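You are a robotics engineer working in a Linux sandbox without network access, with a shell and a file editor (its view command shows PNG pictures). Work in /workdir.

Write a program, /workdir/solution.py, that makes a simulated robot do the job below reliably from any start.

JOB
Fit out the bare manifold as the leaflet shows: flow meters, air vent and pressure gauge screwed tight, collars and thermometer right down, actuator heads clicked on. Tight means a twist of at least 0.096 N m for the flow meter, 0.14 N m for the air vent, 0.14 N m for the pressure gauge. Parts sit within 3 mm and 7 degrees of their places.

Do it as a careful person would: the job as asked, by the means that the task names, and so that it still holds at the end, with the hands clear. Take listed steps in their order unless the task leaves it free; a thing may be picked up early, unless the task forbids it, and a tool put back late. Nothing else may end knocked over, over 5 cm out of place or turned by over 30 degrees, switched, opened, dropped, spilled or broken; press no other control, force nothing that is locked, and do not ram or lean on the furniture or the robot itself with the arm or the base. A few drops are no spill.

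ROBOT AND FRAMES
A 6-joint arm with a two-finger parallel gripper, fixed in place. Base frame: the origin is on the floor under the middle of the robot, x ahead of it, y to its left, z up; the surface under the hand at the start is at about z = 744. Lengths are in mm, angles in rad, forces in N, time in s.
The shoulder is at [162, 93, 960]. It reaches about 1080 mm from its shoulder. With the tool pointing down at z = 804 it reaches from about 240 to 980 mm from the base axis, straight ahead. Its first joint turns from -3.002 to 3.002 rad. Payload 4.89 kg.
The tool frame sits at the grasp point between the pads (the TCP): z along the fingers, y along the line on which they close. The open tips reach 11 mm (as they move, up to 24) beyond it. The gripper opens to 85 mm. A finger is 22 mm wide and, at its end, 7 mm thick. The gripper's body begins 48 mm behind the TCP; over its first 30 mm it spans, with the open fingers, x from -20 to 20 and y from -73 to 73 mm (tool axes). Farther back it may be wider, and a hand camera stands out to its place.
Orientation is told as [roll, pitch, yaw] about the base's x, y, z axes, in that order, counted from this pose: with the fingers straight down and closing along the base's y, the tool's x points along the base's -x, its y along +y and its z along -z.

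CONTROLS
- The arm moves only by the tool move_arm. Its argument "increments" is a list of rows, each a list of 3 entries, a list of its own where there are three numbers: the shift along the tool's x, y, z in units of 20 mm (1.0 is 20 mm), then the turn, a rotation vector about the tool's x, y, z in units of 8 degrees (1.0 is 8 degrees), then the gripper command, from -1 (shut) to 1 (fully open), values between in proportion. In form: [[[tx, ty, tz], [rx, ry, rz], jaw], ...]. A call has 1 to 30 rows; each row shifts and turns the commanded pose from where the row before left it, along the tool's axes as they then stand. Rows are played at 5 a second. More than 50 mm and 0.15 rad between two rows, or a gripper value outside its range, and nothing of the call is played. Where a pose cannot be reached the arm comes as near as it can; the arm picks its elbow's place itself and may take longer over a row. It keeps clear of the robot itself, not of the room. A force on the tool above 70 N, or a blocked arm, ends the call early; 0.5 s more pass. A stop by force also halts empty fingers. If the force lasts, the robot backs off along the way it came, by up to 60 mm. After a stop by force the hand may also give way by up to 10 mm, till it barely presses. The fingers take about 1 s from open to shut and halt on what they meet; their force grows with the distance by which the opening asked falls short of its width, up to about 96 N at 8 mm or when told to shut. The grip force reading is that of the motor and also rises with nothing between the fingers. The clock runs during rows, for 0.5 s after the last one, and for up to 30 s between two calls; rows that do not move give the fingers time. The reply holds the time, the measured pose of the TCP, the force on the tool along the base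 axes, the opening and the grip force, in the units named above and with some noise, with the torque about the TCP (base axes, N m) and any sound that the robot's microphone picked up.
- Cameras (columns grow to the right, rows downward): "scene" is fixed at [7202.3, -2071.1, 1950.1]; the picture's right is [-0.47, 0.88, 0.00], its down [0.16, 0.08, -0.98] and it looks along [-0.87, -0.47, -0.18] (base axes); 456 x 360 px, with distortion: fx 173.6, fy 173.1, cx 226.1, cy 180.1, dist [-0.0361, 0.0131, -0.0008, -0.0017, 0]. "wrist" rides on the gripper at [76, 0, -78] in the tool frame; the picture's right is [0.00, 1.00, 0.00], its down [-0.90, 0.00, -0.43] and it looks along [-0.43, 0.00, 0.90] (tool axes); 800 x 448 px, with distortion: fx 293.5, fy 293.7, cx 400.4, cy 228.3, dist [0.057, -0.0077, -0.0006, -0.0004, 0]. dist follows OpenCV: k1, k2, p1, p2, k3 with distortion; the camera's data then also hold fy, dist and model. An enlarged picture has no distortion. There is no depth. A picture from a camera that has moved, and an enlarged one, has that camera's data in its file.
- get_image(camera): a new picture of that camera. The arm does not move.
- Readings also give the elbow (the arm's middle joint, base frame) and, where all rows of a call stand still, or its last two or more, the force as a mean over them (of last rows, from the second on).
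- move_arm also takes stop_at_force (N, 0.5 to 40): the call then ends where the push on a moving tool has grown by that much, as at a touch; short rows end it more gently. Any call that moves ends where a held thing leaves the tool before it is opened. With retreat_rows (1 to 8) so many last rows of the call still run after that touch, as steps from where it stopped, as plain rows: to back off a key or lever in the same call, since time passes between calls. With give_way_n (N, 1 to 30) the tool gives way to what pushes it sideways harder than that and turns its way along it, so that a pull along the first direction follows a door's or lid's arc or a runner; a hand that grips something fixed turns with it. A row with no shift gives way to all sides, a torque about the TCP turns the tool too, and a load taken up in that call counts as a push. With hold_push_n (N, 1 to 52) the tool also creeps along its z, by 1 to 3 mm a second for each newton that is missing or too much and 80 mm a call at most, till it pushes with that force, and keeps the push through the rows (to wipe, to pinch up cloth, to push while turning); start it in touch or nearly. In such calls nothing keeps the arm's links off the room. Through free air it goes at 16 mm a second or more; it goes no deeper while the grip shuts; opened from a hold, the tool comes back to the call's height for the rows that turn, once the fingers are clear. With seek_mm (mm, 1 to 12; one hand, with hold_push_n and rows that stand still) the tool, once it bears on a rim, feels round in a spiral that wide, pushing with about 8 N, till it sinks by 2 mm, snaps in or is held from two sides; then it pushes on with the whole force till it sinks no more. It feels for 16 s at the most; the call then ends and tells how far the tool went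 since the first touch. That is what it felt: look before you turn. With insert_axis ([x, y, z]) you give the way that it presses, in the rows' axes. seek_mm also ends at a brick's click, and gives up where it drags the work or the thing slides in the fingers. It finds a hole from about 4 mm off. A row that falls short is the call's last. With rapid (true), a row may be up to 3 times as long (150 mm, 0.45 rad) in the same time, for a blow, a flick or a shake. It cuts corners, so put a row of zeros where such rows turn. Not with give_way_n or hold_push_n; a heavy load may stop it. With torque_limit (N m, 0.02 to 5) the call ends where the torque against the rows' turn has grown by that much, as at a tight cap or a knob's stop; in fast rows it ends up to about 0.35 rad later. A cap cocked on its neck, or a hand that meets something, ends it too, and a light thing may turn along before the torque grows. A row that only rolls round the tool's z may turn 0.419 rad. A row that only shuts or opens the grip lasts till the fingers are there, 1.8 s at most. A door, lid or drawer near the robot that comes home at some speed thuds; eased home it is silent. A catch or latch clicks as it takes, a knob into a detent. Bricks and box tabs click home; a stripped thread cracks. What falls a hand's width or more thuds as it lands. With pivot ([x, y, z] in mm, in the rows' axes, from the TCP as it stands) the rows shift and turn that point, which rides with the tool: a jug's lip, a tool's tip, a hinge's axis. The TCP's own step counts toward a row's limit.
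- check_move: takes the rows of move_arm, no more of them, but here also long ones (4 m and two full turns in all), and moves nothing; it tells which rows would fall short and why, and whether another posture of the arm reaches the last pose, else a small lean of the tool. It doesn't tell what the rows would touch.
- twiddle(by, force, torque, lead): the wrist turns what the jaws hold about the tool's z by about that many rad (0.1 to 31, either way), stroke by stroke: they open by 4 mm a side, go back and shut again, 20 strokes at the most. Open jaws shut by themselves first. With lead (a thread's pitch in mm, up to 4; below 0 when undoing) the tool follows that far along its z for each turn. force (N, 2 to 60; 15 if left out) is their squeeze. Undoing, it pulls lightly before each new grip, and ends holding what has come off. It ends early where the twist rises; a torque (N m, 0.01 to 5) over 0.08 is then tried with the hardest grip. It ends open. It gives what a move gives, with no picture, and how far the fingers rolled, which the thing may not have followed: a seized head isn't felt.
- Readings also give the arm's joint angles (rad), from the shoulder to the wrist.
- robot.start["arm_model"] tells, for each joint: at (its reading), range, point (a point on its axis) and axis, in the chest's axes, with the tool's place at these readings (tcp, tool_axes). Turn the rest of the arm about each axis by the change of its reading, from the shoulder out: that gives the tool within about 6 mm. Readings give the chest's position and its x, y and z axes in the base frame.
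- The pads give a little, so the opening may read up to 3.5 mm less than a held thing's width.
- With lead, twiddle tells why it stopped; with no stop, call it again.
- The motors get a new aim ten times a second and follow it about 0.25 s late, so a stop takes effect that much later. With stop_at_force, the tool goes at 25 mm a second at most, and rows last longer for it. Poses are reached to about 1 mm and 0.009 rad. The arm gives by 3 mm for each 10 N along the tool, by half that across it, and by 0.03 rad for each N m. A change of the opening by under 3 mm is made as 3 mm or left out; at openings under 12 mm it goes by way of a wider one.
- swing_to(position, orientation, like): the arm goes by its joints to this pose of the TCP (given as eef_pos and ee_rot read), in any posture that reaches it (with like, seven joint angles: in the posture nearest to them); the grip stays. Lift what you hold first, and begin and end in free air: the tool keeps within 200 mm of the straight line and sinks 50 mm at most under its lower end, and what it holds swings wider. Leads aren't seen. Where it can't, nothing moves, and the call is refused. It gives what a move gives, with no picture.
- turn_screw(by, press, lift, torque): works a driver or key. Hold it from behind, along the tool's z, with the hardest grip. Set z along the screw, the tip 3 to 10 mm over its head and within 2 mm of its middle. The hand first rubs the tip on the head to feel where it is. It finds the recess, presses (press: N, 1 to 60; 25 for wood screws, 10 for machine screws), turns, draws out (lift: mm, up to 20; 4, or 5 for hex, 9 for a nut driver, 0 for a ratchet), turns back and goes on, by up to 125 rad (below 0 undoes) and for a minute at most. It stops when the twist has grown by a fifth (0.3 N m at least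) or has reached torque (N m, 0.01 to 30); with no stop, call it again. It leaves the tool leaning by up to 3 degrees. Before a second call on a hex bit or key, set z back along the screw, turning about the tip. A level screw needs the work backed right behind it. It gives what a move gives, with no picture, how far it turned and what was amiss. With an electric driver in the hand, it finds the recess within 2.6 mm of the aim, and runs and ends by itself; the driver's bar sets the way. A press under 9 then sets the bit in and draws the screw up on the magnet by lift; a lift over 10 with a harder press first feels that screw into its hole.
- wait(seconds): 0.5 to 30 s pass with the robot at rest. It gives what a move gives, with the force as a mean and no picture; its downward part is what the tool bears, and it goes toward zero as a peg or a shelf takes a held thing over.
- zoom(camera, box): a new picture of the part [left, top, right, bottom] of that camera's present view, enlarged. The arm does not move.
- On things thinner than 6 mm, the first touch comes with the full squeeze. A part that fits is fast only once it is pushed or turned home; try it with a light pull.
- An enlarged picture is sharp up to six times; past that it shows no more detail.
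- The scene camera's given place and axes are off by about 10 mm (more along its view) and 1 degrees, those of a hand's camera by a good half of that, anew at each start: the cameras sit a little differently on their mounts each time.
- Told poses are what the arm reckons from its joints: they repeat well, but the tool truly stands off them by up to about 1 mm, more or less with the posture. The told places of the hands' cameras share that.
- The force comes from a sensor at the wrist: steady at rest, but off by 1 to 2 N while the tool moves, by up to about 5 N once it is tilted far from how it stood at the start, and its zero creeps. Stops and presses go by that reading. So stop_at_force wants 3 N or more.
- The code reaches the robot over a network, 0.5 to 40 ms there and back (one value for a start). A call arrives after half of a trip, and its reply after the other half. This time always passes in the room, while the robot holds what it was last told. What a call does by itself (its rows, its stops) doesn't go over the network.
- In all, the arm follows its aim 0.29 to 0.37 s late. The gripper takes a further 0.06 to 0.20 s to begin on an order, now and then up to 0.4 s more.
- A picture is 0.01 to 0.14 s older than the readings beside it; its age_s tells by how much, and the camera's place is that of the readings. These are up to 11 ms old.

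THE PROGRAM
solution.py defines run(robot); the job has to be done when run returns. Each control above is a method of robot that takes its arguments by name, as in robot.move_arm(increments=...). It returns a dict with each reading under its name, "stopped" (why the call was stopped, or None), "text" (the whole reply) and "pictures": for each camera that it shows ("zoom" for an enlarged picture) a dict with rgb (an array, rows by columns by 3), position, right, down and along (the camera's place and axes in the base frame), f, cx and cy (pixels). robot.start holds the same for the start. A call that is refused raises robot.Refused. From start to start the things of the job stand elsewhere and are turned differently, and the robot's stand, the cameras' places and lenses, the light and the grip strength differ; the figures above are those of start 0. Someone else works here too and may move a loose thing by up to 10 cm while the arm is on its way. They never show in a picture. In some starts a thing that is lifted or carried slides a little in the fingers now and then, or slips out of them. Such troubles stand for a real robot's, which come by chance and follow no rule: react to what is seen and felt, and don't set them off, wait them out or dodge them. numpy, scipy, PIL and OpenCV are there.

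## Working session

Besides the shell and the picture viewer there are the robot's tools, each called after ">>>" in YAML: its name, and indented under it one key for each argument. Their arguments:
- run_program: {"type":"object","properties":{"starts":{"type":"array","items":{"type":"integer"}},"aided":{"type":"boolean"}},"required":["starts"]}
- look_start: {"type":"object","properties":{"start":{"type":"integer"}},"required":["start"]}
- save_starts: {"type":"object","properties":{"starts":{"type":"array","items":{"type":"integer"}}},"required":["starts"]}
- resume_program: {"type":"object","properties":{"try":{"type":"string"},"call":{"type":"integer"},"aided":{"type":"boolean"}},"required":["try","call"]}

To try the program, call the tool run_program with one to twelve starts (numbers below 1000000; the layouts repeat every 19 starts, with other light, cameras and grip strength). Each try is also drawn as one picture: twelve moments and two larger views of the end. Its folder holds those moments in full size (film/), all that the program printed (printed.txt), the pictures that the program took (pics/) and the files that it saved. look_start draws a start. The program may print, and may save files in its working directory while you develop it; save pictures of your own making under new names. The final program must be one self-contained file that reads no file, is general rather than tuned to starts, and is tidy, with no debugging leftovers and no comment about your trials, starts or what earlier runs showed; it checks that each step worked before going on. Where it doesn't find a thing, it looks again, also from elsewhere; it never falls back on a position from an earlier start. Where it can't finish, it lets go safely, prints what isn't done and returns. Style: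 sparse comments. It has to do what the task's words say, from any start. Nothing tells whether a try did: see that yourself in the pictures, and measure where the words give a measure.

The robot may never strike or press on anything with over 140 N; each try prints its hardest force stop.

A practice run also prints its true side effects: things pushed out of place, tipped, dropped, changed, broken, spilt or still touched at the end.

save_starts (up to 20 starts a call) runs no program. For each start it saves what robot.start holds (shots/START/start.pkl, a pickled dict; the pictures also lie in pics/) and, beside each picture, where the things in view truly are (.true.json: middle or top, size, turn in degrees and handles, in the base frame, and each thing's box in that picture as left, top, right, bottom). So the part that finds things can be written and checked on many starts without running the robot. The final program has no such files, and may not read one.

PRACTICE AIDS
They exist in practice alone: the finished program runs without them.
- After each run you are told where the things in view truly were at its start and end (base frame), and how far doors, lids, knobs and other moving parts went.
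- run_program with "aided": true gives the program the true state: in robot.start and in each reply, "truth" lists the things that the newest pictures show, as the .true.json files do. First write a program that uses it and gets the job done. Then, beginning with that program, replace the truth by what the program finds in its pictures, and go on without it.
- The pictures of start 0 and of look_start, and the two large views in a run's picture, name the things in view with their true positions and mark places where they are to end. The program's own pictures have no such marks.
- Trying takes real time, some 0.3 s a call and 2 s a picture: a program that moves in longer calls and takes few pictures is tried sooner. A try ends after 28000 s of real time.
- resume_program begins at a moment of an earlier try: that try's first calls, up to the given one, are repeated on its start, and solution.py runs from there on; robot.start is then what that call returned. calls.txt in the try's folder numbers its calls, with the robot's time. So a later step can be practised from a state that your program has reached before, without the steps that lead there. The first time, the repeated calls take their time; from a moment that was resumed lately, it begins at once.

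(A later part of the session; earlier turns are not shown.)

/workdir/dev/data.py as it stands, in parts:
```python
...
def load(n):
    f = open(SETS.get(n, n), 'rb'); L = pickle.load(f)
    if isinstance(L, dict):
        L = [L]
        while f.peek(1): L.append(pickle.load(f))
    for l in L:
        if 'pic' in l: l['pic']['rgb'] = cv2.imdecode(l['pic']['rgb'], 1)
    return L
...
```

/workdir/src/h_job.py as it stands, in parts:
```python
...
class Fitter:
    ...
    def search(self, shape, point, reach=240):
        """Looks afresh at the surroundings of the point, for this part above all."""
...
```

>>> run_program:
  starts: [38,42,52,55,50,53,47,54,40,48]
  aided: true

```text
start 38: the program ran to its end; ended at 942 s after 646 calls; force stops 0; side effects: none; picture: runs/014_start38/film.png
truly, at the start (base frame, mm): locking collar middle [759.0, -70.0, 751.0], turned -146.0 degrees; locking collar middle [648.0, -105.0, 751.0], turned -118.0 degrees; locking collar middle [778.0, -188.0, 751.0], turned -122.0 degrees; dial thermometer middle [233.0, -456.0, 762.0], turned -59.0 degrees; flow meter middle [569.0, -132.0, 798.0], turned -126.0 degrees; flow meter middle [622.0, -170.0, 798.0], turned -126.0 degrees; actuator head middle [270.0, -631.0, 764.0], turned 125.0 degrees; flow meter middle [675.0, -209.0, 798.0], turned -126.0 degrees; actuator head middle [349.0, -690.0, 764.0], turned 132.0 degrees; air vent middle [429.0, -580.0, 798.0], turned -121.0 degrees; pressure gauge middle [368.0, -543.0, 783.0], turned -121.0 degrees; flow meter block middle [622.0, -170.0, 758.0], turned -36.0 degrees; gauge block middle [368.0, -543.0, 758.0], turned -31.0 degrees
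truly, at the end (base frame, mm): locking collar middle [572.0, -363.0, 872.0], turned 143.0 degrees; locking collar middle [503.0, -444.0, 872.0], turned -177.0 degrees; locking collar middle [538.0, -404.0, 872.0], turned -175.0 degrees; dial thermometer middle [610.0, -320.0, 863.0], turned 22.0 degrees; flow meter middle [538.0, -404.0, 880.0], turned 165.0 degrees; actuator head middle [465.0, -340.0, 846.0], turned -88.0 degrees; flow meter middle [573.0, -364.0, 880.0], turned 141.0 degrees; actuator head middle [500.0, -300.0, 846.0], turned 75.0 degrees; flow meter middle [503.0, -444.0, 880.0], turned -147.0 degrees; actuator head middle [430.0, -380.0, 846.0], turned -131.0 degrees; air vent middle [462.0, -491.0, 879.0], turned 29.0 degrees; pressure gauge middle [387.0, -430.0, 835.0], turned -148.0 degrees; flow meter block middle [622.0, -170.0, 758.0], turned -36.0 degrees; leaflet middle [842.0, -442.0, 881.0], turned -154.0 degrees; gauge block middle [368.0, -543.0, 758.0], turned -31.0 degrees
562 press_head stopped in row 5: the held thing left the tool; th
The manifold is fitted out.
fitted 12 cpu 45 MB 251

start 42: the program ran to its end; ended at 1019 s after 693 calls; force stops 0; side effects: none; picture: runs/014_start42/film.png
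truly, at the start (base frame, mm): locking collar middle [759.0, 50.0, 749.0], turned -117.0 degrees; locking collar middle [780.0, -38.0, 749.0], turned -150.0 degrees; locking collar middle [841.0, -59.0, 749.0], turned -114.0 degrees; dial thermometer middle [375.0, -403.0, 760.0], turned 141.0 degrees; flow meter middle [668.0, -50.0, 801.0], turned -124.0 degrees; actuator head middle [211.0, -467.0, 763.0], turned -10.0 degrees; flow meter middle [726.0, -90.0, 801.0], turned -124.0 degrees; actuator head middle [321.0, -575.0, 763.0], turned 16.0 degrees; flow meter middle [785.0, -130.0, 801.0], turned -124.0 degrees; actuator head middle [397.0, -636.0, 763.0], turned 30.0 degrees; air vent middle [490.0, -554.0, 800.0], turned -126.0 degrees; pressure gauge middle [428.0, -509.0, 784.0], turned -126.0 degrees; flow meter block middle [726.0, -90.0, 758.0], turned -34.0 degrees
truly, at the end (base frame, mm): locking collar middle [643.0, -265.0, 881.0], turned -98.0 degrees; locking collar middle [606.0, -308.0, 881.0], turned -175.0 degrees; locking collar middle [567.0, -351.0, 881.0], turned 127.0 degrees; dial thermometer middle [684.0, -217.0, 870.0], turned 60.0 degrees; flow meter middle [568.0, -351.0, 889.0], turned 44.0 degrees; actuator head middle [527.0, -240.0, 852.0], turned 51.0 degrees; flow meter middle [606.0, -308.0, 889.0], turned 142.0 degrees; actuator head middle [489.0, -283.0, 852.0], turned -135.0 degrees; flow meter middle [643.0, -265.0, 889.0], turned 105.0 degrees; actuator head middle [565.0, -196.0, 852.0], turned 86.0 degrees; air vent middle [523.0, -402.0, 888.0], turned 145.0 degrees; pressure gauge middle [442.0, -337.0, 841.0], turned 144.0 degrees; flow meter block middle [726.0, -90.0, 758.0], turned -34.0 degrees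; leaflet middle [902.0, -343.0, 872.0], turned -156.0 degrees
340 pick the part is no longer where it was
The manifold is fitted out.
fitted 12 cpu 47 MB 270

start 52: the program ran to its end; ended at 1175 s after 3725 calls; force stops 1, the hardest at 70 N; side effects: none; picture: runs/014_start52/film.png
truly, at the start (base frame, mm): locking collar middle [728.0, -71.0, 754.0], turned -129.0 degrees; locking collar middle [734.0, -144.0, 754.0], turned -109.0 degrees; locking collar middle [828.0, -172.0, 754.0], turned -115.0 degrees; dial thermometer middle [327.0, -514.0, 759.0], turned 142.0 degrees; flow meter middle [621.0, -164.0, 805.0], turned -125.0 degrees; actuator head middle [217.0, -505.0, 768.0], turned 62.0 degrees; flow meter middle [679.0, -205.0, 805.0], turned -125.0 degrees; actuator head middle [226.0, -612.0, 768.0], turned -54.0 degrees; flow meter middle [737.0, -245.0, 805.0], turned -125.0 degrees; actuator head middle [314.0, -724.0, 768.0], turned 174.0 degrees; air vent middle [423.0, -649.0, 804.0], turned -124.0 degrees; pressure gauge middle [359.0, -606.0, 789.0], turned -124.0 degrees; flow meter block middle [679.0, -205.0, 762.0], turned -35.0 degrees
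truly, at the end (base frame, mm): locking collar middle [514.0, -466.0, 885.0], turned 164.0 degrees; locking collar middle [555.0, -426.0, 885.0], turned 164.0 degrees; locking collar middle [596.0, -385.0, 885.0], turned -92.0 degrees; dial thermometer middle [641.0, -341.0, 875.0], turned 9.0 degrees; flow meter middle [515.0, -466.0, 893.0], turned -5.0 degrees; actuator head middle [217.0, -505.0, 768.0], turned 62.0 degrees; flow meter middle [597.0, -385.0, 893.0], turned -28.0 degrees; actuator head middle [226.0, -612.0, 768.0], turned -54.0 degrees; flow meter middle [556.0, -426.0, 893.0], turned -86.0 degrees; actuator head middle [483.0, -352.0, 857.0], turned 114.0 degrees; air vent middle [467.0, -514.0, 892.0], turned -168.0 degrees; pressure gauge middle [391.0, -442.0, 845.0], turned -4.0 degrees; gauge block middle [359.0, -606.0, 762.0], turned -34.0 degrees
872 pick the part cannot be reached
1132 pick the part cannot be reached
1391 pick the part cannot be reached
1651 pick the part cannot be reached
1910 pick the part cannot be reached
2169 pick the part cannot be reached
2428 pick the part cannot be reached
2687 pick the part cannot be reached
2946 pick the part cannot be reached
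3205 pick the part cannot be reached
3464 pick the part cannot be reached
3723 pick the part cannot be reached
3723 fit_part the part cannot be reached
Stopped: the part cannot be reached
Not done: actuator head, actuator head
fitted 10 cpu 117 MB 247

start 55: the program ran to its end; ended at 1036 s after 697 calls; force stops 0; side effects: none; picture: runs/014_start55/film.png
truly, at the start (base frame, mm): locking collar middle [738.0, -173.0, 749.0], turned -105.0 degrees; locking collar middle [763.0, -262.0, 749.0], turned -168.0 degrees; locking collar middle [832.0, -286.0, 749.0], turned -144.0 degrees; dial thermometer middle [277.0, -554.0, 759.0], turned -97.0 degrees; flow meter middle [626.0, -235.0, 801.0], turned -133.0 degrees; actuator head middle [136.0, -645.0, 764.0], turned 175.0 degrees; flow meter middle [678.0, -283.0, 801.0], turned -133.0 degrees; actuator head middle [182.0, -760.0, 764.0], turned 111.0 degrees; flow meter middle [729.0, -332.0, 801.0], turned -133.0 degrees; actuator head middle [288.0, -916.0, 764.0], turned -84.0 degrees; air vent middle [354.0, -703.0, 800.0], turned -139.0 degrees; pressure gauge middle [304.0, -644.0, 784.0], turned -139.0 degrees; gauge block middle [304.0, -644.0, 758.0], turned -49.0 degrees; flow meter block middle [678.0, -283.0, 758.0], turned -43.0 degrees
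truly, at the end (base frame, mm): locking collar middle [578.0, -492.0, 881.0], turned -162.0 degrees; locking collar middle [491.0, -567.0, 881.0], turned 153.0 degrees; locking collar middle [534.0, -529.0, 881.0], turned 160.0 degrees; dial thermometer middle [625.0, -451.0, 870.0], turned 162.0 degrees; flow meter middle [491.0, -566.0, 889.0], turned 117.0 degrees; actuator head middle [510.0, -413.0, 853.0], turned -96.0 degrees; flow meter middle [578.0, -491.0, 889.0], turned 136.0 degrees; actuator head middle [423.0, -487.0, 852.0], turned -154.0 degrees; flow meter middle [534.0, -529.0, 889.0], turned 125.0 degrees; actuator head middle [467.0, -450.0, 852.0], turned 130.0 degrees; air vent middle [439.0, -610.0, 888.0], turned -18.0 degrees; pressure gauge middle [369.0, -534.0, 841.0], turned 150.0 degrees; flow meter block middle [677.0, -283.0, 758.0], turned -43.0 degrees; leaflet middle [820.0, -604.0, 879.0], turned -159.0 degrees
335 pick stopped in row 6: the held thing left the tool; th
558 pick the part is no longer where it was
The manifold is fitted out.
fitted 12 cpu 50 MB 263

start 50: the program ran to its end; ended at 1097 s after 3661 calls; force stops 0; side effects: none; picture: runs/014_start50/film.png
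truly, at the start (base frame, mm): locking collar middle [599.0, -61.0, 757.0], turned -121.0 degrees; locking collar middle [664.0, -238.0, 757.0], turned -144.0 degrees; locking collar middle [688.0, -163.0, 757.0], turned -159.0 degrees; dial thermometer middle [163.0, -398.0, 774.0], turned 42.0 degrees; flow meter middle [534.0, -80.0, 805.0], turned -148.0 degrees; actuator head middle [41.0, -527.0, 770.0], turned -76.0 degrees; flow meter middle [568.0, -137.0, 805.0], turned -148.0 degrees; actuator head middle [129.0, -570.0, 770.0], turned 84.0 degrees; flow meter middle [603.0, -193.0, 805.0], turned -148.0 degrees; actuator head middle [182.0, -638.0, 770.0], turned -111.0 degrees; air vent middle [261.0, -517.0, 804.0], turned -131.0 degrees; pressure gauge middle [206.0, -470.0, 789.0], turned -131.0 degrees; gauge block middle [206.0, -470.0, 764.0], turned -41.0 degrees
truly, at the end (base frame, mm): locking collar middle [458.0, -409.0, 879.0], turned 141.0 degrees; locking collar middle [417.0, -444.0, 879.0], turned 159.0 degrees; locking collar middle [499.0, -375.0, 879.0], turned 132.0 degrees; dial thermometer middle [544.0, -338.0, 869.0], turned 4.0 degrees; flow meter middle [458.0, -410.0, 887.0], turned 66.0 degrees; actuator head middle [396.0, -335.0, 853.0], turned 110.0 degrees; flow meter middle [417.0, -444.0, 887.0], turned 72.0 degrees; actuator head middle [129.0, -570.0, 770.0], turned 84.0 degrees; flow meter middle [499.0, -375.0, 887.0], turned 91.0 degrees; actuator head middle [182.0, -638.0, 770.0], turned -111.0 degrees; air vent middle [369.0, -485.0, 886.0], turned -33.0 degrees; pressure gauge middle [303.0, -412.0, 842.0], turned 135.0 degrees; gauge block middle [206.0, -470.0, 764.0], turned -41.0 degrees
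799 pick the part cannot be reached
1059 pick the part cannot be reached
1319 pick the part cannot be reached
1579 pick the part cannot be reached
1839 pick the part cannot be reached
2099 pick the part cannot be reached
2359 pick the part cannot be reached
2619 pick the part cannot be reached
2879 pick the part cannot be reached
3139 pick the part cannot be reached
3399 pick the part cannot be reached
3659 pick the part cannot be reached
3659 fit_part the part cannot be reached
Stopped: the part cannot be reached
Not done: actuator head, actuator head
fitted 10 cpu 118 MB 251

start 53: the program ran to its end; ended at 1850 s after 1624 calls; force stops 0; side effects: none; picture: runs/014_start53/film.png
truly, at the start (base frame, mm): locking collar middle [773.0, 14.0, 739.0], turned -139.0 degrees; locking collar middle [847.0, -54.0, 739.0], turned -157.0 degrees; locking collar middle [907.0, -104.0, 739.0], turned -129.0 degrees; dial thermometer middle [485.0, -488.0, 752.0], turned -41.0 degrees; flow meter middle [688.0, -67.0, 791.0], turned -119.0 degrees; actuator head middle [330.0, -564.0, 753.0], turned -74.0 degrees; flow meter middle [749.0, -102.0, 791.0], turned -119.0 degrees; actuator head middle [464.0, -690.0, 753.0], turned 10.0 degrees; flow meter middle [811.0, -137.0, 791.0], turned -119.0 degrees; actuator head middle [647.0, -661.0, 753.0], turned 121.0 degrees; air vent middle [471.0, -551.0, 790.0], turned -135.0 degrees; pressure gauge middle [417.0, -496.0, 774.0], turned -135.0 degrees; gauge block middle [417.0, -496.0, 747.0], turned -45.0 degrees
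truly, at the end (base frame, mm): locking collar middle [748.0, -232.0, 767.0], turned -27.0 degrees; locking collar middle [713.0, -322.0, 870.0], turned -132.0 degrees; locking collar middle [678.0, -366.0, 870.0], turned 180.0 degrees; dial thermometer middle [485.0, -488.0, 752.0], turned -41.0 degrees; flow meter middle [642.0, -411.0, 878.0], turned 70.0 degrees; actuator head middle [330.0, -564.0, 753.0], turned -74.0 degrees; flow meter middle [678.0, -366.0, 878.0], turned 37.0 degrees; actuator head middle [464.0, -690.0, 753.0], turned 10.0 degrees; flow meter middle [713.0, -321.0, 878.0], turned 123.0 degrees; actuator head middle [647.0, -661.0, 753.0], turned 121.0 degrees; air vent middle [471.0, -551.0, 790.0], turned -135.0 degrees; pressure gauge middle [417.0, -496.0, 774.0], turned -135.0 degrees; flow meter block middle [749.0, -102.0, 747.0], turned -29.0 degrees; gauge block middle [417.0, -496.0, 747.0], turned -45.0 degrees
297 bring stopped in row 19: the held thing left the tool; t
1622 fit_part the part is nowhere to be seen
Stopped: the part is nowhere to be seen
Not done: collar, air vent, pressure gauge, thermometer, actuator head, actuator head, actuator head
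fitted 5 cpu 172 MB 250

start 47: the program ran to its end; ended at 946 s after 650 calls; force stops 0; side effects: none; picture: runs/014_start47/film.png
truly, at the start (base frame, mm): locking collar middle [833.0, -91.0, 756.0], turned -138.0 degrees; locking collar middle [872.0, -287.0, 756.0], turned -124.0 degrees; locking collar middle [953.0, -234.0, 756.0], turned -129.0 degrees; dial thermometer middle [390.0, -386.0, 767.0], turned 144.0 degrees; flow meter middle [748.0, -141.0, 802.0], turned -157.0 degrees; actuator head middle [263.0, -589.0, 769.0], turned -140.0 degrees; flow meter middle [773.0, -200.0, 802.0], turned -157.0 degrees; actuator head middle [358.0, -649.0, 769.0], turned 43.0 degrees; flow meter middle [798.0, -258.0, 802.0], turned -157.0 degrees; actuator head middle [482.0, -800.0, 769.0], turned -161.0 degrees; air vent middle [545.0, -664.0, 801.0], turned -143.0 degrees; pressure gauge middle [503.0, -609.0, 787.0], turned -143.0 degrees; gauge block middle [503.0, -609.0, 763.0], turned -53.0 degrees
truly, at the end (base frame, mm): locking collar middle [657.0, -441.0, 874.0], turned -121.0 degrees; locking collar middle [619.0, -476.0, 874.0], turned 172.0 degrees; locking collar middle [695.0, -407.0, 874.0], turned -175.0 degrees; dial thermometer middle [736.0, -368.0, 865.0], turned -153.0 degrees; flow meter middle [620.0, -476.0, 881.0], turned 15.0 degrees; actuator head middle [556.0, -407.0, 849.0], turned -156.0 degrees; flow meter middle [657.0, -441.0, 881.0], turned 13.0 degrees; actuator head middle [593.0, -373.0, 849.0], turned 133.0 degrees; flow meter middle [695.0, -406.0, 881.0], turned 70.0 degrees; actuator head middle [632.0, -338.0, 850.0], turned 59.0 degrees; air vent middle [575.0, -518.0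, 880.0], turned 74.0 degrees; pressure gauge middle [509.0, -452.0, 838.0], turned 72.0 degrees; flow meter block middle [773.0, -200.0, 763.0], turned -67.0 degrees; leaflet middle [899.0, -548.0, 873.0], turned -165.0 degrees; gauge block middle [503.0, -609.0, 763.0], turned -53.0 degrees
The manifold is fitted out.
fitted 12 cpu 46 MB 252

start 54: the program ran to its end; ended at 921 s after 609 calls; force stops 0; side effects: none; picture: runs/014_start54/film.png
truly, at the start (base frame, mm): locking collar middle [628.0, -17.0, 750.0], turned -107.0 degrees; locking collar middle [712.0, -136.0, 750.0], turned -167.0 degrees; locking collar middle [737.0, -196.0, 750.0], turned -139.0 degrees; dial thermometer middle [321.0, -312.0, 761.0], turned -158.0 degrees; flow meter middle [554.0, -156.0, 796.0], turned -126.0 degrees; actuator head middle [106.0, -441.0, 762.0], turned -58.0 degrees; flow meter middle [606.0, -193.0, 796.0], turned -126.0 degrees; actuator head middle [236.0, -576.0, 762.0], turned 44.0 degrees; flow meter middle [657.0, -230.0, 796.0], turned -126.0 degrees; actuator head middle [360.0, -652.0, 769.0], turned -119.0 degrees; air vent middle [321.0, -555.0, 795.0], turned -132.0 degrees; pressure gauge middle [270.0, -508.0, 781.0], turned -132.0 degrees; flow meter block middle [606.0, -193.0, 757.0], turned -36.0 degrees; leaflet middle [737.0, -465.0, 872.0], turned -156.0 degrees
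truly, at the end (base frame, mm): locking collar middle [527.0, -367.0, 868.0], turned 175.0 degrees; locking collar middle [451.0, -436.0, 868.0], turned 130.0 degrees; locking collar middle [489.0, -401.0, 868.0], turned 141.0 degrees; dial thermometer middle [569.0, -329.0, 858.0], turned -81.0 degrees; flow meter middle [451.0, -436.0, 875.0], turned 33.0 degrees; actuator head middle [427.0, -332.0, 843.0], turned 47.0 degrees; flow meter middle [527.0, -367.0, 875.0], turned 0.0 degrees; actuator head middle [464.0, -298.0, 842.0], turned 52.0 degrees; flow meter middle [489.0, -401.0, 875.0], turned -20.0 degrees; actuator head middle [388.0, -367.0, 842.0], turned -146.0 degrees; air vent middle [406.0, -477.0, 874.0], turned -123.0 degrees; pressure gauge middle [341.0, -410.0, 832.0], turned 48.0 degrees; flow meter block middle [606.0, -193.0, 757.0], turned -36.0 degrees; leaflet middle [737.0, -465.0, 872.0], turned -156.0 degrees
The manifold is fitted out.
fitted 12 cpu 43 MB 249

start 40: the program ran to its end; ended at 966 s after 642 calls; force stops 0; side effects: none; picture: runs/014_start40/film.png
truly, at the start (base frame, mm): locking collar middle [759.0, -128.0, 741.0], turned -36.0 degrees; locking collar middle [715.0, -100.0, 741.0], turned -102.0 degrees; locking collar middle [896.0, -206.0, 741.0], turned 156.0 degrees; dial thermometer middle [265.0, -579.0, 753.0], turned -30.0 degrees; flow meter middle [658.0, -156.0, 789.0], turned -150.0 degrees; actuator head middle [271.0, -664.0, 761.0], turned -141.0 degrees; flow meter middle [691.0, -213.0, 789.0], turned -150.0 degrees; actuator head middle [369.0, -685.0, 754.0], turned -73.0 degrees; flow meter middle [724.0, -271.0, 789.0], turned -150.0 degrees; actuator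 head middle [513.0, -848.0, 754.0], turned 20.0 degrees; air vent middle [413.0, -613.0, 788.0], turned -152.0 degrees; pressure gauge middle [379.0, -549.0, 774.0], turned -152.0 degrees; flow meter block middle [691.0, -213.0, 749.0], turned -60.0 degrees
truly, at the end (base frame, mm): locking collar middle [626.0, -470.0, 864.0], turned -94.0 degrees; locking collar middle [590.0, -511.0, 864.0], turned -164.0 degrees; locking collar middle [661.0, -430.0, 864.0], turned -179.0 degrees; dial thermometer middle [699.0, -386.0, 854.0], turned -41.0 degrees; flow meter middle [625.0, -470.0, 871.0], turned -160.0 degrees; actuator head middle [516.0, -446.0, 837.0], turned -159.0 degrees; flow meter middle [660.0, -430.0, 871.0], turned -99.0 degrees; actuator head middle [588.0, -366.0, 838.0], turned 84.0 degrees; flow meter middle [590.0, -511.0, 871.0], turned -152.0 degrees; actuator head middle [552.0, -406.0, 837.0], turned 54.0 degrees; air vent middle [548.0, -558.0, 870.0], turned 73.0 degrees; pressure gauge middle [472.0, -497.0, 826.0], turned -121.0 degrees; flow meter block middle [691.0, -213.0, 749.0], turned -60.0 degrees; leaflet middle [912.0, -502.0, 870.0], turned -152.0 degrees; gauge block middle [379.0, -549.0, 749.0], turned -62.0 degrees
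The manifold is fitted out.
fitted 12 cpu 45 MB 253

start 48: the program ran to its end; ended at 611 s after 377 calls; force stops 1, the hardest at 70 N; side effects: none; picture: runs/014_start48/film.png
truly, at the start (base frame, mm): locking collar middle [757.0, -59.0, 755.0], turned -106.0 degrees; locking collar middle [781.0, -118.0, 755.0], turned -128.0 degrees; locking collar middle [857.0, -180.0, 755.0], turned -130.0 degrees; dial thermometer middle [295.0, -479.0, 766.0], turned -19.0 degrees; flow meter middle [652.0, -172.0, 801.0], turned -112.0 degrees; actuator head middle [263.0, -652.0, 768.0], turned 154.0 degrees; flow meter middle [710.0, -196.0, 801.0], turned -112.0 degrees; actuator head middle [395.0, -731.0, 768.0], turned 178.0 degrees; flow meter middle [769.0, -220.0, 801.0], turned -112.0 degrees; actuator head middle [597.0, -742.0, 768.0], turned 15.0 degrees; air vent middle [509.0, -633.0, 800.0], turned -117.0 degrees; pressure gauge middle [447.0, -602.0, 786.0], turned -117.0 degrees; gauge block middle [447.0, -602.0, 762.0], turned -27.0 degrees
truly, at the end (base frame, mm): locking collar middle [757.0, -59.0, 755.0], turned -106.0 degrees; locking collar middle [781.0, -118.0, 755.0], turned -128.0 degrees; locking collar middle [857.0, -180.0, 755.0], turned -130.0 degrees; flow meter middle [620.0, -630.0, 759.0], turned -15.0 degrees; actuator head middle [263.0, -652.0, 768.0], turned 154.0 degrees; flow meter middle [710.0, -196.0, 801.0], turned -112.0 degrees; actuator head middle [395.0, -731.0, 768.0], turned 178.0 degrees; flow meter middle [642.0, -400.0, 880.0], turned -156.0 degrees; actuator head middle [597.0, -742.0, 768.0], turned 15.0 degrees; air vent middle [509.0, -633.0, 800.0], turned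 -117.0 degrees; pressure gauge middle [447.0, -602.0, 786.0], turned -117.0 degrees; gauge block middle [447.0, -602.0, 762.0], turned -27.0 degrees; leaflet middle [927.0, -449.0, 879.0], turned -155.0 degrees
83 enter the part does not go in
150 enter the part does not go in
161 enter the part does not go in
375 fit_part the part does not sit right
Stopped: the part does not sit right
Not done: flow meter, flow meter, collar, collar, collar, air vent, pressure gauge, thermometer, actuator head, actuator head, actuator head
fitted 1 cpu 46 MB 264
```

```bash
cd /workdir && cat > lg <<'E'
#!/bin/bash
# lg RUN FROM TO [pattern to drop]
awk -v a=$2 -v b=$3 '$1+0>=a && $1+0<=b' /workdir/runs/$1*/log.txt | grep -v -E "${4:-XXXX}" | sed -e 's/stopped in row/SIR/; s/  */ /g; s/\[ /[/g; s/ cpu .*//' | cut -c1-170
E
chmod +x lg; ./lg 014_start48 55 175 'gap 3[12]\.[0-9] 0'
```

```text
 56 47.1 mv 9 [749.1, -112.0, 1091.1] q6 0.89 F [0.1 -0.6 0.4] Tz 0.04 gap 85.1 0
 58 50.6 pic 15
 58 50.6 <collar [857.5 -181.2 756.5] lean 0 az 129 s0.78 err [0.5 -1.2 1.5] tilt 0>
 58 50.6 <collar [757.3 -59.2 756. ] lean 0 az 155 s0.77 err [0.3 -0.2 1. ] tilt 0>
 58 50.6 <collar [781.5 -118.4 756.2] lean 0 az 176 s0.76 err [0.5 -0.4 1.2] tilt 0>
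 58 50.6 <gauge [447.3 -602.5 786.9] lean 0 az 117 s0.68 err [0.3 -0.5 0.9] tilt 0>
 58 50.6 <thermometer [295.7 -478.8 767.3] lean 0 az 20 s0.63 err [0.7 0.2 1.3] tilt 0>
 58 50.6 <head [263.6 -652.3 768.4] lean 86 az -112 s0.54 err [0.6 -0.3 0.4] tilt 90>
 58 50.6 <head [598. -743.9 768.9] lean 92 az 101 s0.52 err [1. -1.9 0.9] tilt 91>
 58 50.6 <meter [769.7 -220.5 801.9] lean 0 az 43 s0.52 err [0.7 -0.5 0.9] tilt 0>
 58 50.6 <meter [711.2 -196.7 801.6] lean 0 az 144 s0.50 err [1.2 -0.7 0.6] tilt 0>
 58 50.6 <head [395.3 -731.7 768.1] lean 85 az -97 s0.48 err [0.3 -0.7 0.1] tilt 91>
 58 50.6 <meter [652.3 -172.4 801.7] lean 0 az -87 s0.46 err [0.3 -0.4 0.7] tilt 0>
 58 50.6 <vent [509. -633.4 801.1] lean 0 az 53 s0.40 err [0. -0.4 1.1] tilt 0>
 58 50.6 > fit_part [flow meter 0]
 60 50.6 mv 6 [770.2, -219.8, 960.1] q6 0.45 F [-0.2 -0.3 0.6] Tz 0.04 gap 85.1 0
 62 79.8 pic 16
 64 79.8 mv 11 [805.4, -208.1, 956.1] q6 -0.75 F [0.1 -0.3 0.2] Tz -0.01 gap 85.1 0
 66 83.8 pic 17
 66 83.8 < inspect [<meter [769.7 -220.4 801.5] lean 0 az 153 s0.56 err [0.7 -0.4 0.5] tilt 0> [V16 V17]]
 66 83.8 > pick 
 68 83.8 mv 8 [770.4, -220.1, 869.0] q6 0.06 F [0.2 -0.4 0.2] Tz 0.01 gap 35.2 0
 70 87.8 pic 18
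 71 87.8 mv 15 stop_a=7 [770.2, -220.4, 814.2] q6 0.06 F [0.1 -0.1 0.5] Tz 0.01 gap 35.2 0
 72 91.5 mv 1 [770.2, -220.4, 814.2] q6 0.06 F [0.1 0.2 0.4] Tz 0.01 gap 19.1 65
 73 93.0 mv 6 [770.1, -220.4, 854.4] q6 0.06 F [0.5 -0.1 -0.2] Tz -0.01 gap 19.1 66
 73 94.8 > bring 
 75 94.8 mv 27 [642.8, -400.0, 916.2] q6 -2.79 F [0.2 -0.1 0.3] Tz 0.01 gap 19.1 66
 77 102.0 pic 19
 77 102.0 < find_in_hand <meter [643.1 -400.7 903.6] lean 0 az -86 s0.40 err [0.1 0.3 0.6] tilt 0>
 77 102.0 > enter 
 78 102.0 mv 15 stop_a=5 [642.7, -400.2, 899.4] q6 -2.79 F [-1.4 1.1 -0.2] Tz 0.0 gap 19.1 66 SIR 12: FORCE
 79 105.1 mv 4 hold_p=9 seek_m=4 [638.8, -397.2, 898.7] q6 -2.78 F [1.3 -0.7 0.6] Tz 0.03 gap 19.1 66 the tool went since the first touch: [-3.9, 3.0, -1.6] SIR 4: it san
 80 109.7 mv 6 stop_a=5 [638.8, -397.2, 898.7] q6 -2.78 F [0.5 -0.6 0.3] Tz 0.03 gap 19.1 66 SIR 3: FORCE
 81 110.9 mv 4 hold_p=9 seek_m=4 [636.9, -397.6, 899.5] q6 -2.78 F [-2.4 0.1 3.8] Tz 0.02 gap 19.6 66 the tool went since the first touch: [-1.9, -0.6, 0.8] stops so far:
 82 120.1 mv 7 stop_a=5 [637.1, -397.5, 899.4] q6 -2.78 F [0.3 -0.2 1.7] Tz 0.03 gap 19.6 66 stops so far: 1, the hardest at 70 N SIR 3: FORCE
 83 121.3 mv 4 hold_p=9 seek_m=4 [636.6, -397.3, 899.4] q6 -2.77 F [1.8 -0.4 0.9] Tz 0.04 gap 19.6 66 the tool went since the first touch: [-0.4, 0.3, 0.0] stops so far: 
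 83 127.0 !! enter the part does not go in
 83 127.0 > recover 
 84 127.0 mv 5 [636.0, -397.8, 924.3] q6 -2.78 F [-0.5 -0.2 0. ] Tz 0.02 gap 19.6 66 stops so far: 1, the hardest at 70 N
 84 128.6 > bring 
 86 128.6 mv 3 [642.6, -400.0, 916.2] q6 -2.79 F [0. 0.3 -0.3] Tz 0.0 gap 19.6 66 stops so far: 1, the hardest at 70 N
 88 130.9 pic 20
 88 130.9 < find_in_hand <meter [643.2 -401.5 902.6] lean 1 az -77 s0.23 err [0.2 1.5 -0.4] tilt 7>
 88 130.9 > enter 
 89 130.9 mv 16 stop_a=5 [641.9, -399.8, 899.0] q6 -2.79 F [-3.1 0.3 -2.1] Tz 0.01 gap 19.6 66 stops so far: 1, the hardest at 70 N SIR 12: FORCE
 90 134.1 mv 4 hold_p=9 seek_m=4 [641.8, -398.5, 897.7] q6 -2.80 F [-24.8 13.9 10.7] Tz -0.02 gap 19.1 66 the tool went since the first touch: [-0.2, 1.3, -1.1] stops so 
 91 151.4 mv 3 [641.7, -398.5, 897.7] q6 -2.80 F [-12.8 5.3 4.7] Tz -0.03 gap 19.1 66 stops so far: 1, the hardest at 70 N
 92 152.6 mv 2 [641.7, -398.5, 897.7] q6 -2.80 F [-6.6 2. 2.6] Tz -0.03 gap 19.1 66 stops so far: 1, the hardest at 70 N
 93 153.7 mv 2 [641.7, -398.5, 897.7] q6 -2.80 F [-2. 2.4 1.4] Tz -0.02 gap 19.1 66 stops so far: 1, the hardest at 70 N
 94 154.7 mv 1 [641.5, -399.3, 898.0] q6 -2.80 F [0.1 -0.3 0.4] Tz 0.0 gap 30.8 0 stops so far: 1, the hardest at 70 N
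 95 156.0 mv 1 [641.5, -399.3, 898.1] q6 -2.79 F [0.1 -0.3 0.5] Tz -0.01 gap 30.8 0 stops so far: 1, the hardest at 70 N
 96 156.8 mv 2 [649.2, -404.2, 894.6] q6 -2.79 F [-1.7 -0.3 2.3] Tz -0.01 gap 30.8 0 stops so far: 1, the hardest at 70 N
 97 157.9 mv 2 [642.5, -400.7, 897.3] q6 -2.79 F [0.2 -0.1 0. ] Tz -0.02 gap 30.8 0 stops so far: 1, the hardest at 70 N
 98 158.9 mv 1 [642.6, -400.7, 897.2] q6 -2.79 F [0. -0.2 0. ] Tz -0.04 gap 19.1 66 stops so far: 1, the hardest at 70 N
 99 160.3 mv 14 torque=0.12 [642.8, -400.7, 896.1] q6 2.79 F [-0.1 -0.4 0.1] Tz 0.02 gap 19.1 66 stops so far: 1, the hardest at 70 N
 99 164.6 < stroke 0.06
 100 164.6 mv 1 [642.8, -400.7, 896.1] q6 2.79 F [0. 0. 0.] Tz -0.01 gap 30.8 0 stops so far: 1, the hardest at 70 N
 101 165.9 mv 14 [642.9, -400.8, 896.1] q6 -2.80 F [0.2 -0.3 0.1] Tz -0.01 gap 30.8 0 stops so far: 1, the hardest at 70 N
 102 169.3 mv 2 [642.9, -400.8, 896.0] q6 -2.79 F [0.1 0. 0.2] Tz 0.0 gap 30.8 0 stops so far: 1, the hardest at 70 N
 103 170.3 mv 1 [642.7, -400.9, 896.1] q6 -2.80 F [-1.1 -0.6 0.1] Tz 0.01 gap 19.1 66 stops so far: 1, the hardest at 70 N
 104 171.8 mv 14 torque=0.12 [642.8, -400.6, 894.8] q6 2.79 F [0.8 0.5 -0.1] Tz 0.02 gap 19.1 65 stops so far: 1, the hardest at 70 N
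 104 175.2 < stroke 0.01
 105 175.2 mv 1 [642.9, -400.6, 894.8] q6 2.79 F [1.3 0.8 0.1] Tz 0.01 gap 30.8 0 stops so far: 1, the hardest at 70 N
 106 176.3 mv 14 [643.1, -400.2, 895.0] q6 -2.79 F [1.1 0.8 0.1] Tz 0.0 gap 30.8 0 stops so far: 1, the hardest at 70 N
 107 179.8 mv 2 [643.1, -400.3, 894.9] q6 -2.79 F [1.1 0.6 0. ] Tz -0.02 gap 30.8 0 stops so far: 1, the hardest at 70 N
 108 180.8 mv 1 [642.6, -400.6, 895.0] q6 -2.79 F [-0.8 -0.4 0.6] Tz -0.02 gap 19.6 66 stops so far: 1, the hardest at 70 N
 109 182.2 mv 9 torque=0.12 [642.6, -400.1, 894.3] q6 0.55 F [-3.1 1. 0. ] Tz 0.0 gap 19.6 65 stops so far: 1, the hardest at 70 N
 110 185.3 mv 19 torque=0.12 [642.4, -400.5, 893.8] q6 2.79 F [2.1 1.1 -0.4] Tz 0.02 gap 19.6 65 stops so far: 1, the hardest at 70 N
 110 189.7 < stroke 0.04
 114 195.5 mv 1 [642.2, -400.3, 894.3] q6 -2.80 F [0.2 0.3 -0.3] Tz 0.0 gap 19.6 66 stops so far: 1, the hardest at 70 N
 115 197.1 mv 30 torque=0.12 [642.3, -400.5, 893.5] q6 0.77 F [1.7 0.9 -2.4] Tz -0.01 gap 19.6 66 stops so far: 1, the hardest at 70 N
 116 204.6 mv 17 torque=0.12 [642.4, -400.5, 893.3] q6 2.49 F [0. 1.8 -0.1] Tz -0.13 gap 19.6 66 stops so far: 1, the hardest at 70 N SIR 16: TORQUE
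 117 208.4 mv 1 [642.3, -400.5, 893.3] q6 2.53 F [1.3 1. 2.1] Tz 0.14 gap 19.6 66 stops so far: 1, the hardest at 70 N
 118 210.1 mv 1 [642.3, -400.5, 893.3] q6 2.58 F [1.7 0.7 2.2] Tz 0.17 gap 19.6 66 stops so far: 1, the hardest at 70 N
 119 211.0 mv 1 [642.3, -400.5, 893.3] q6 2.63 F [1.9 1. 2.5] Tz 0.18 gap 19.6 66 stops so far: 1, the hardest at 70 N
 120 211.8 mv 1 [642.3, -400.5, 893.2] q6 2.68 F [1.7 1. 2.2] Tz 0.18 gap 19.6 66 stops so far: 1, the hardest at 70 N
 121 212.7 mv 1 [642.3, -400.5, 893.2] q6 2.72 F [1.7 0.8 2.6] Tz 0.59 gap 19.6 66 stops so far: 1, the hardest at 70 N
 121 213.5 < stroke 0.59
 121 213.5 < screw_in True
 122 213.5 mv 1 [642.2, -400.4, 892.2] q6 2.73 F [2.2 0.5 -0.1] Tz 0.0 gap 26.4 0 stops so far: 1, the hardest at 70 N
 123 215.2 mv 6 [642.3, -400.3, 957.5] q6 2.73 F [1.8 1. -0.6] Tz -0.01 gap 26.4 0 stops so far: 1, the hardest at 70 N
 123 217.0 < finish True
 125 218.0 pic 21
 125 218.0 < seen_over 1.11
 125 218.0 > fit_part [flow meter 1]
 127 218.0 mv 22 [652.9, -171.6, 959.7] q6 0.42 F [1.7 0.1 0.3] Tz 0.03 gap 26.4 0 stops so far: 1, the hardest at 70 N
 129 224.2 pic 22
 131 224.2 mv 11 [687.8, -159.5, 955.3] q6 -0.78 F [1.8 0.7 0. ] Tz 0.0 gap 26.4 0 stops so far: 1, the hardest at 70 N
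 133 228.2 pic 23
 133 228.2 < inspect [<meter [652.3 -172.1 801.9] lean 0 az 180 s0.53 err [0.3 -0.1 0.9] tilt 0> [V22 V23]]
 133 228.2 > pick 
 135 228.2 mv 8 [652.3, -172.0, 869.4] q6 0.02 F [1.8 1. 0.1] Tz 0.0 gap 35.6 0 stops so far: 1, the hardest at 70 N
 137 232.1 pic 24
 138 232.1 mv 15 stop_a=7 [652.0, -172.3, 815.4] q6 0.02 F [1.8 0.6 0. ] Tz 0.0 gap 35.6 0 stops so far: 1, the hardest at 70 N
 139 235.8 mv 1 [652.0, -172.3, 815.4] q6 0.02 F [2.2 0.6 0.5] Tz 0.0 gap 19.1 65 stops so far: 1, the hardest at 70 N
 140 237.5 mv 6 [652.0, -172.2, 854.9] q6 0.02 F [1.4 1.1 -0.8] Tz -0.02 gap 19.1 66 stops so far: 1, the hardest at 70 N
 140 239.3 > bring 
 142 239.3 mv 26 [609.6, -439.8, 916.7] q6 -2.62 F [1.6 0.9 -0.4] Tz 0.02 gap 19.1 66 stops so far: 1, the hardest at 70 N
 144 246.3 pic 25
 144 246.3 < find_in_hand <meter [609.6 -440.3 903.5] lean 1 az -80 s0.42 err [-0.4 -0.3 0.5] tilt 0>
 144 246.3 > enter 
 145 246.3 mv 16 stop_a=5 [609.2, -439.4, 898.9] q6 -2.62 F [0.2 -0.6 0.7] Tz 0.0 gap 19.1 66 stops so far: 1, the hardest at 70 N SIR 12: FORCE
 146 249.4 mv 4 hold_p=9 seek_m=4 [609.1, -439.4, 898.9] q6 -2.62 F [1.5 -0.9 0.4] Tz 0.01 gap 19.1 66 the tool went since the first touch: [0.0, 0.0, 0.0] stops so far: 
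 147 254.6 mv 6 stop_a=5 [609.1, -439.4, 898.9] q6 -2.62 F [0.7 -0.8 0.6] Tz 0.0 gap 19.1 66 stops so far: 1, the hardest at 70 N SIR 4: FORCE
 148 255.9 mv 4 hold_p=9 seek_m=4 [609.2, -439.4, 898.9] q6 -2.62 F [-0.7 0.9 1.6] Tz 0.0 gap 19.1 66 the tool went since the first touch: [0.0, 0.0, 0.0] stops so far: 1
 149 261.2 mv 6 stop_a=5 [609.1, -439.4, 898.9] q6 -2.62 F [0.4 -0.4 0.8] Tz 0.01 gap 19.1 66 stops so far: 1, the hardest at 70 N SIR 3: FORCE
 150 262.4 mv 4 hold_p=9 seek_m=4 [609.1, -439.3, 898.9] q6 -2.62 F [1.7 -0.9 0.6] Tz -0.01 gap 19.1 66 the tool went since the first touch: [0.0, 0.0, 0.0] stops so far:
 150 267.5 !! enter the part does not go in
 150 267.5 > recover 
 151 267.5 mv 5 [608.3, -438.7, 924.2] q6 -2.62 F [0.3 -0.2 -0.5] Tz -0.01 gap 19.1 66 stops so far: 1, the hardest at 70 N
 151 269.1 > bring 
 153 269.1 mv 2 [609.9, -440.5, 915.8] q6 -2.62 F [0.3 -0.1 -0.2] Tz 0.0 gap 19.1 66 stops so far: 1, the hardest at 70 N
 155 271.3 pic 26
 155 271.3 < find_in_hand <meter [610.2 -441.1 902.6] lean 1 az -72 s0.41 err [0.2 -0.1 0.6] tilt 1>
 155 271.3 > enter 
 156 271.3 mv 15 stop_a=5 [609.5, -439.7, 898.8] q6 -2.62 F [-4.1 3.2 -3.8] Tz 0.01 gap 19.1 66 stops so far: 1, the hardest at 70 N SIR 11: FORCE
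 157 274.1 mv 4 hold_p=9 seek_m=4 [608.3, -439.4, 899.1] q6 -2.62 F [0.4 -0.1 -0.2] Tz 0.0 gap 19.1 66 the tool went since the first touch: [-1.3, 0.6, 0.1] stops so far:
 158 280.4 mv 6 stop_a=5 [608.3, -439.3, 899.1] q6 -2.62 F [-0.2 0.1 0.5] Tz 0.01 gap 19.1 66 stops so far: 1, the hardest at 70 N SIR 3: FORCE
 159 281.6 mv 4 hold_p=9 seek_m=4 [609.3, -438.8, 898.8] q6 -2.62 F [-0.5 -0.5 1.1] Tz 0.01 gap 19.1 66 the tool went since the first touch: [0.9, 0.5, 0.0] stops so far:
 160 288.6 mv 6 stop_a=5 [609.3, -438.8, 898.8] q6 -2.62 F [0.1 -0.3 0.5] Tz 0.0 gap 19.1 66 stops so far: 1, the hardest at 70 N SIR 3: FORCE
 161 289.8 mv 4 hold_p=9 seek_m=4 [608.7, -438.9, 899.0] q6 -2.64 F [-4.9 2.6 11.3] Tz -0.01 gap 19.1 66 the tool went since the first touch: [-0.8, 0.0, 0.1] stops so fa
 161 307.1 !! enter the part does not go in
 161 307.1 > recover 
 162 307.1 mv 5 [610.0, -439.5, 919.4] q6 -2.64 F [-0.2 -0.3 -0.1] Tz -0.01 gap 19.1 65 stops so far: 1, the hardest at 70 N
 163 308.7 mv 2 [608.7, -438.8, 924.4] q6 -2.64 F [-0.1 0.2 -0.2] Tz -0.01 gap 19.1 66 stops so far: 1, the hardest at 70 N
 163 309.7 > lay_down 
 165 309.7 mv 30 [380.0, -524.2, 898.8] q6 0.15 F [-1. -2.2 2.4] Tz 0.22 gap 19.1 66 stops so far: 1, the hardest at 70 N
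 166 316.6 mv 18 [281.3, -560.9, 808.8] q6 1.35 F [-1.3 -2.7 3.8] Tz 0.36 gap 19.1 66 stops so far: 1, the hardest at 70 N
 167 320.9 mv 15 stop_a=4 [280.3, -560.0, 784.5] q6 1.36 F [-1.4 -2.4 3.8] Tz 0.34 gap 19.1 66 stops so far: 1, the hardest at 70 N SIR 15: FORCE
 168 324.4 mv 1 [280.3, -560.0, 784.5] q6 1.36 F [-1.2 -2.4 3.8] Tz 0.33 gap 30.8 0 stops so far: 1, the hardest at 70 N
 169 325.5 mv 6 [230.9, -557.6, 826.0] q6 1.23 F [-1.4 -2.9 3.5] Tz 0.38 gap 30.8 0 stops so far: 1, the hardest at 70 N
 171 327.3 mv 17 [290.9, -559.9, 935.5] q6 0.41 F [0. 0.2 0. ] Tz -0.02 gap 30.8 0 stops so far: 1, the hardest at 70 N
 173 332.5 pic 27
 175 332.5 mv 11 [322.5, -578.7, 929.8] q6 -0.78 F [0.1 0.3 0.4] Tz -0.01 gap 30.8 0 stops so far: 1, the hardest at 70 N
```

```bash
cd /workdir && for n in 38 42 52 55 50 53 47 54 40 48; do f=runs/014_start$n/log.txt; echo "$n grip $(grep -o -E 'gap (19|20|21|18|17)\.[0-9] [0-9]+' $f | awk '{print $3}' | sort -n | tail -1) seeks $(grep -c seek_m $f) snaps $(grep -c 'heard: snap' $f) press $(grep -c '> press_head' $f) lay $(grep -c '> lay_down' $f) over $(grep '< seen_over' $f | awk '{print $5}' | xargs)"; done; grep -h -o "heard: .*" runs/014*/log.txt | cut -c1-30 | sort | uniq -c
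```

```text
38 grip 49 seeks 0 snaps 3 press 2 lay 1 over 1.14 1.62 1.90 0.48 1.71 1.66 0.05 1.10 1.61 3.96 3.90 0.30 0.81 0.39 0.06
42 grip 94 seeks 1 snaps 3 press 0 lay 2 over 0.13 1.20 1.00 -0.33 1.92 -0.54 -0.03 -0.06 1.68 -0.06 0.53 -0.18
52 grip 55 seeks 3 snaps 1 press 1 lay 1 over 1.03 1.09 1.00 0.31 0.29 0.21 -0.27 0.43 1.18 3.49 3.52 -0.53
55 grip 56 seeks 4 snaps 3 press 0 lay 1 over 0.15 1.44 1.19 -0.03 -0.06 0.84 -1.29 -0.08 1.56 -0.05 -0.03 0.76
50 grip 28 seeks 1 snaps 1 press 0 lay 0 over -0.06 1.04 0.75 0.90 -0.25 1.25 0.11 -0.13 1.63 0.33
53 grip 64 seeks 0 snaps 0 press 0 lay 0 over 0.56 0.89 0.66 None 0.52 0.99
47 grip 23 seeks 2 snaps 3 press 1 lay 1 over 0.83 1.17 0.89 1.03 0.23 0.51 0.30 0.55 0.94 0.56 0.54 1.92 2.08 1.81
54 grip 42 seeks 2 snaps 3 press 0 lay 0 over 1.05 1.03 1.21 1.31 0.80 1.29 -0.44 0.97 1.69 0.34 -0.38 0.16
40 grip 65 seeks 1 snaps 3 press 0 lay 0 over 0.98 -0.17 0.27 1.22 0.88 1.11 -0.55 0.34 1.74 -0.46 -0.41 -0.05
48 grip 66 seeks 10 snaps 0 press 0 lay 10 over 1.11
     18 heard: snap
      1 heard: snap stopped in row 9: 
      1 heard: snap stops so far: 1, t
      1 heard: thud, thud stopped in r
```

```bash
cd /workdir && cat > dev/ent.py <<'E'
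import re,glob,sys,pickle
for f in sorted(glob.glob('/workdir/runs/%s*/log.txt'%sys.argv[1])):
    s=pickle.load(open(f.replace('log.txt','cal.pkl'),'rb'))['s']
    L=open(f).read().split('\n'); part=None; z=None; out=[]
    for i,l in enumerate(L):
        m=re.search(r'> fit_part \[(.*) (\d)\]',l)
        if m: part=m.group(1).split()[-1]
        m=re.search(r'mv .*?\[([-\d., ]+)\]',l)
        if m: z=float(m.group(1).split(',')[2])
        if '> enter' in l and part in sys.argv[2:]:
            sunk=dict(meter=9.9,vent=9.9,gauge=9.9,thermometer=23.5,head=9,collar=-11.8+66)[part]
            seat=z-sunk*s-14; t=part[0]
            for k in L[i+1:i+5]:
                if 'stop_a' in k or 'seek_m' in k:
                    t+=' %s%.1f'%('s' if 'seek_m' in k else '',float(re.search(r'mv .*?\[([-\d., ]+)\]',k).group(1).split(',')[2])-seat)
                    if 'seek_m' in k: t+=re.search(r'touch: (\[.*?\])',k).group(1).replace(' ','')+k.split('stopped in row 4:')[-1][:22] if 'touch:' in k else '?'
                else: break
            out.append(t)
    print(f.split('/')[3],' | '.join(out))
E
python dev/ent.py 014 meter vent gauge; python dev/ent.py 014 collar thermometer head;  grep -h seek_m runs/014*/log.txt | grep -o "stopped in row.*" | sort | uniq -c
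```

```text
014_start38 m 5.2 | m 5.3 | m 4.2 | v 4.4 | g 5.0
014_start40 m 4.9 | m 5.5 | m 5.6 | v 5.2 | g 5.0
014_start42 m 4.5 | m 5.2 | m 5.8 | v 4.4 | g 4.9
014_start47 m 4.9 | m 4.3 | m 5.6 | v 3.2 | g 4.5
014_start48 m 6.8 s6.1[-3.9,3.0,-1.6] it sank and bears aga 6.1 s6.9[-1.9,-0.6,0.8] the force on the tool | m 6.4 s5.1[-0.2,1.3,-1.1]  90  134.1       mv 4 | m 5.8 s5.8[0.0,0.0,0.0] it sank and bears aga 5.8 s5.8[0.0,0.0,0.0] it sank and bears aga | m 6.6 s6.9[-1.3,0.6,0.1] it sank and bears aga 6.9 s6.6[0.9,0.5,0.0] it sank and bears aga
014_start50 m 4.9 | m 4.3 | m 5.3 | v 4.2 | g 4.0
014_start52 m 8.9 s5.3[0.0,0.5,-3.6] it sank and bears aga | m 4.7 | m 5.1 | v 5.3 | g 4.9
014_start53 m 4.7 | m 5.3 | m 5.3
014_start54 m 4.9 | m 5.1 | m 7.6 s3.2[0.0,0.2,-0.2] 210  300.8       mv 4 | v 3.1 | g 6.9 s3.3[0.0,0.1,0.0] it sank and bears aga
014_start55 m 9.0 s4.0[0.0,0.6,-4.2] it sank and bears aga | m 4.5 | m 8.3 s3.5[0.2,0.0,-0.5] 200  302.3       mv 4 | v 3.6 | g 9.1 s4.2[0.1,0.9,-4.6] it sank and bears aga
014_start38 c 17.1 0.6 | c 16.3 -0.1 | c 14.7 1.4 | t 2.2 | h 7.6 | h 8.8 | h 6.5
014_start40 c 15.5 -0.1 | c 16.4 11.1 s1.1[-0.4,-0.4,-9.8] it sank and bears aga | c 15.9 0.0 | t 0.6 | h 5.0 | h 7.2 | h 6.0
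014_start42 c 15.7 1.1 | c 15.9 11.3 s1.1[0.7,0.0,-0.1] 321  457.0       mv 4 | c 15.6 0.3 | t 2.6 | h 5.6 | h 7.5 | h 4.2
014_start47 c 15.3 10.2 s0.7[-1.2,0.5,-9.6] it sank and bears aga | c 15.3 -0.7 | c 15.1 8.8 s-0.2[-0.5,0.7,0.1] it sank and bears aga | t 1.1 | h 4.5 | h 5.0 | h 5.2
014_start48 
014_start50 c 15.2 0.5 | c 16.0 9.2 s-0.7[-0.7,1.1,-0.4] it sank and bears aga | c 16.4 1.6 | t 1.6 | h 5.3
014_start52 c 15.3 -1.8 | c 16.0 0.9 | c 15.8 11.4 s1.4[-1.2,0.7,-0.1] it sank and bears aga | t 24.6 s2.5[0.0,0.7,0.0] it sank and bears aga | h 8.4
014_start53 c 16.2 1.1 | c 16.7 2.1
014_start54 c 16.3 1.6 | c 16.0 0.3 | c 16.4 0.6 | t 1.1 | h 5.9 | h 4.0 | h 6.2
014_start55 c 15.8 10.5 s0.5[1.0,-0.5,0.0] it sank and bears aga | c 16.1 0.9 | c 15.8 1.1 | t 1.4 | h 7.1 | h 7.7 | h 7.6
     18 stopped in row 4: it sank and bears again, or is held from two sides
      1 stopped in row 4: the force on the tool passed its limit at 70 N (the readings are from after the stop)
```

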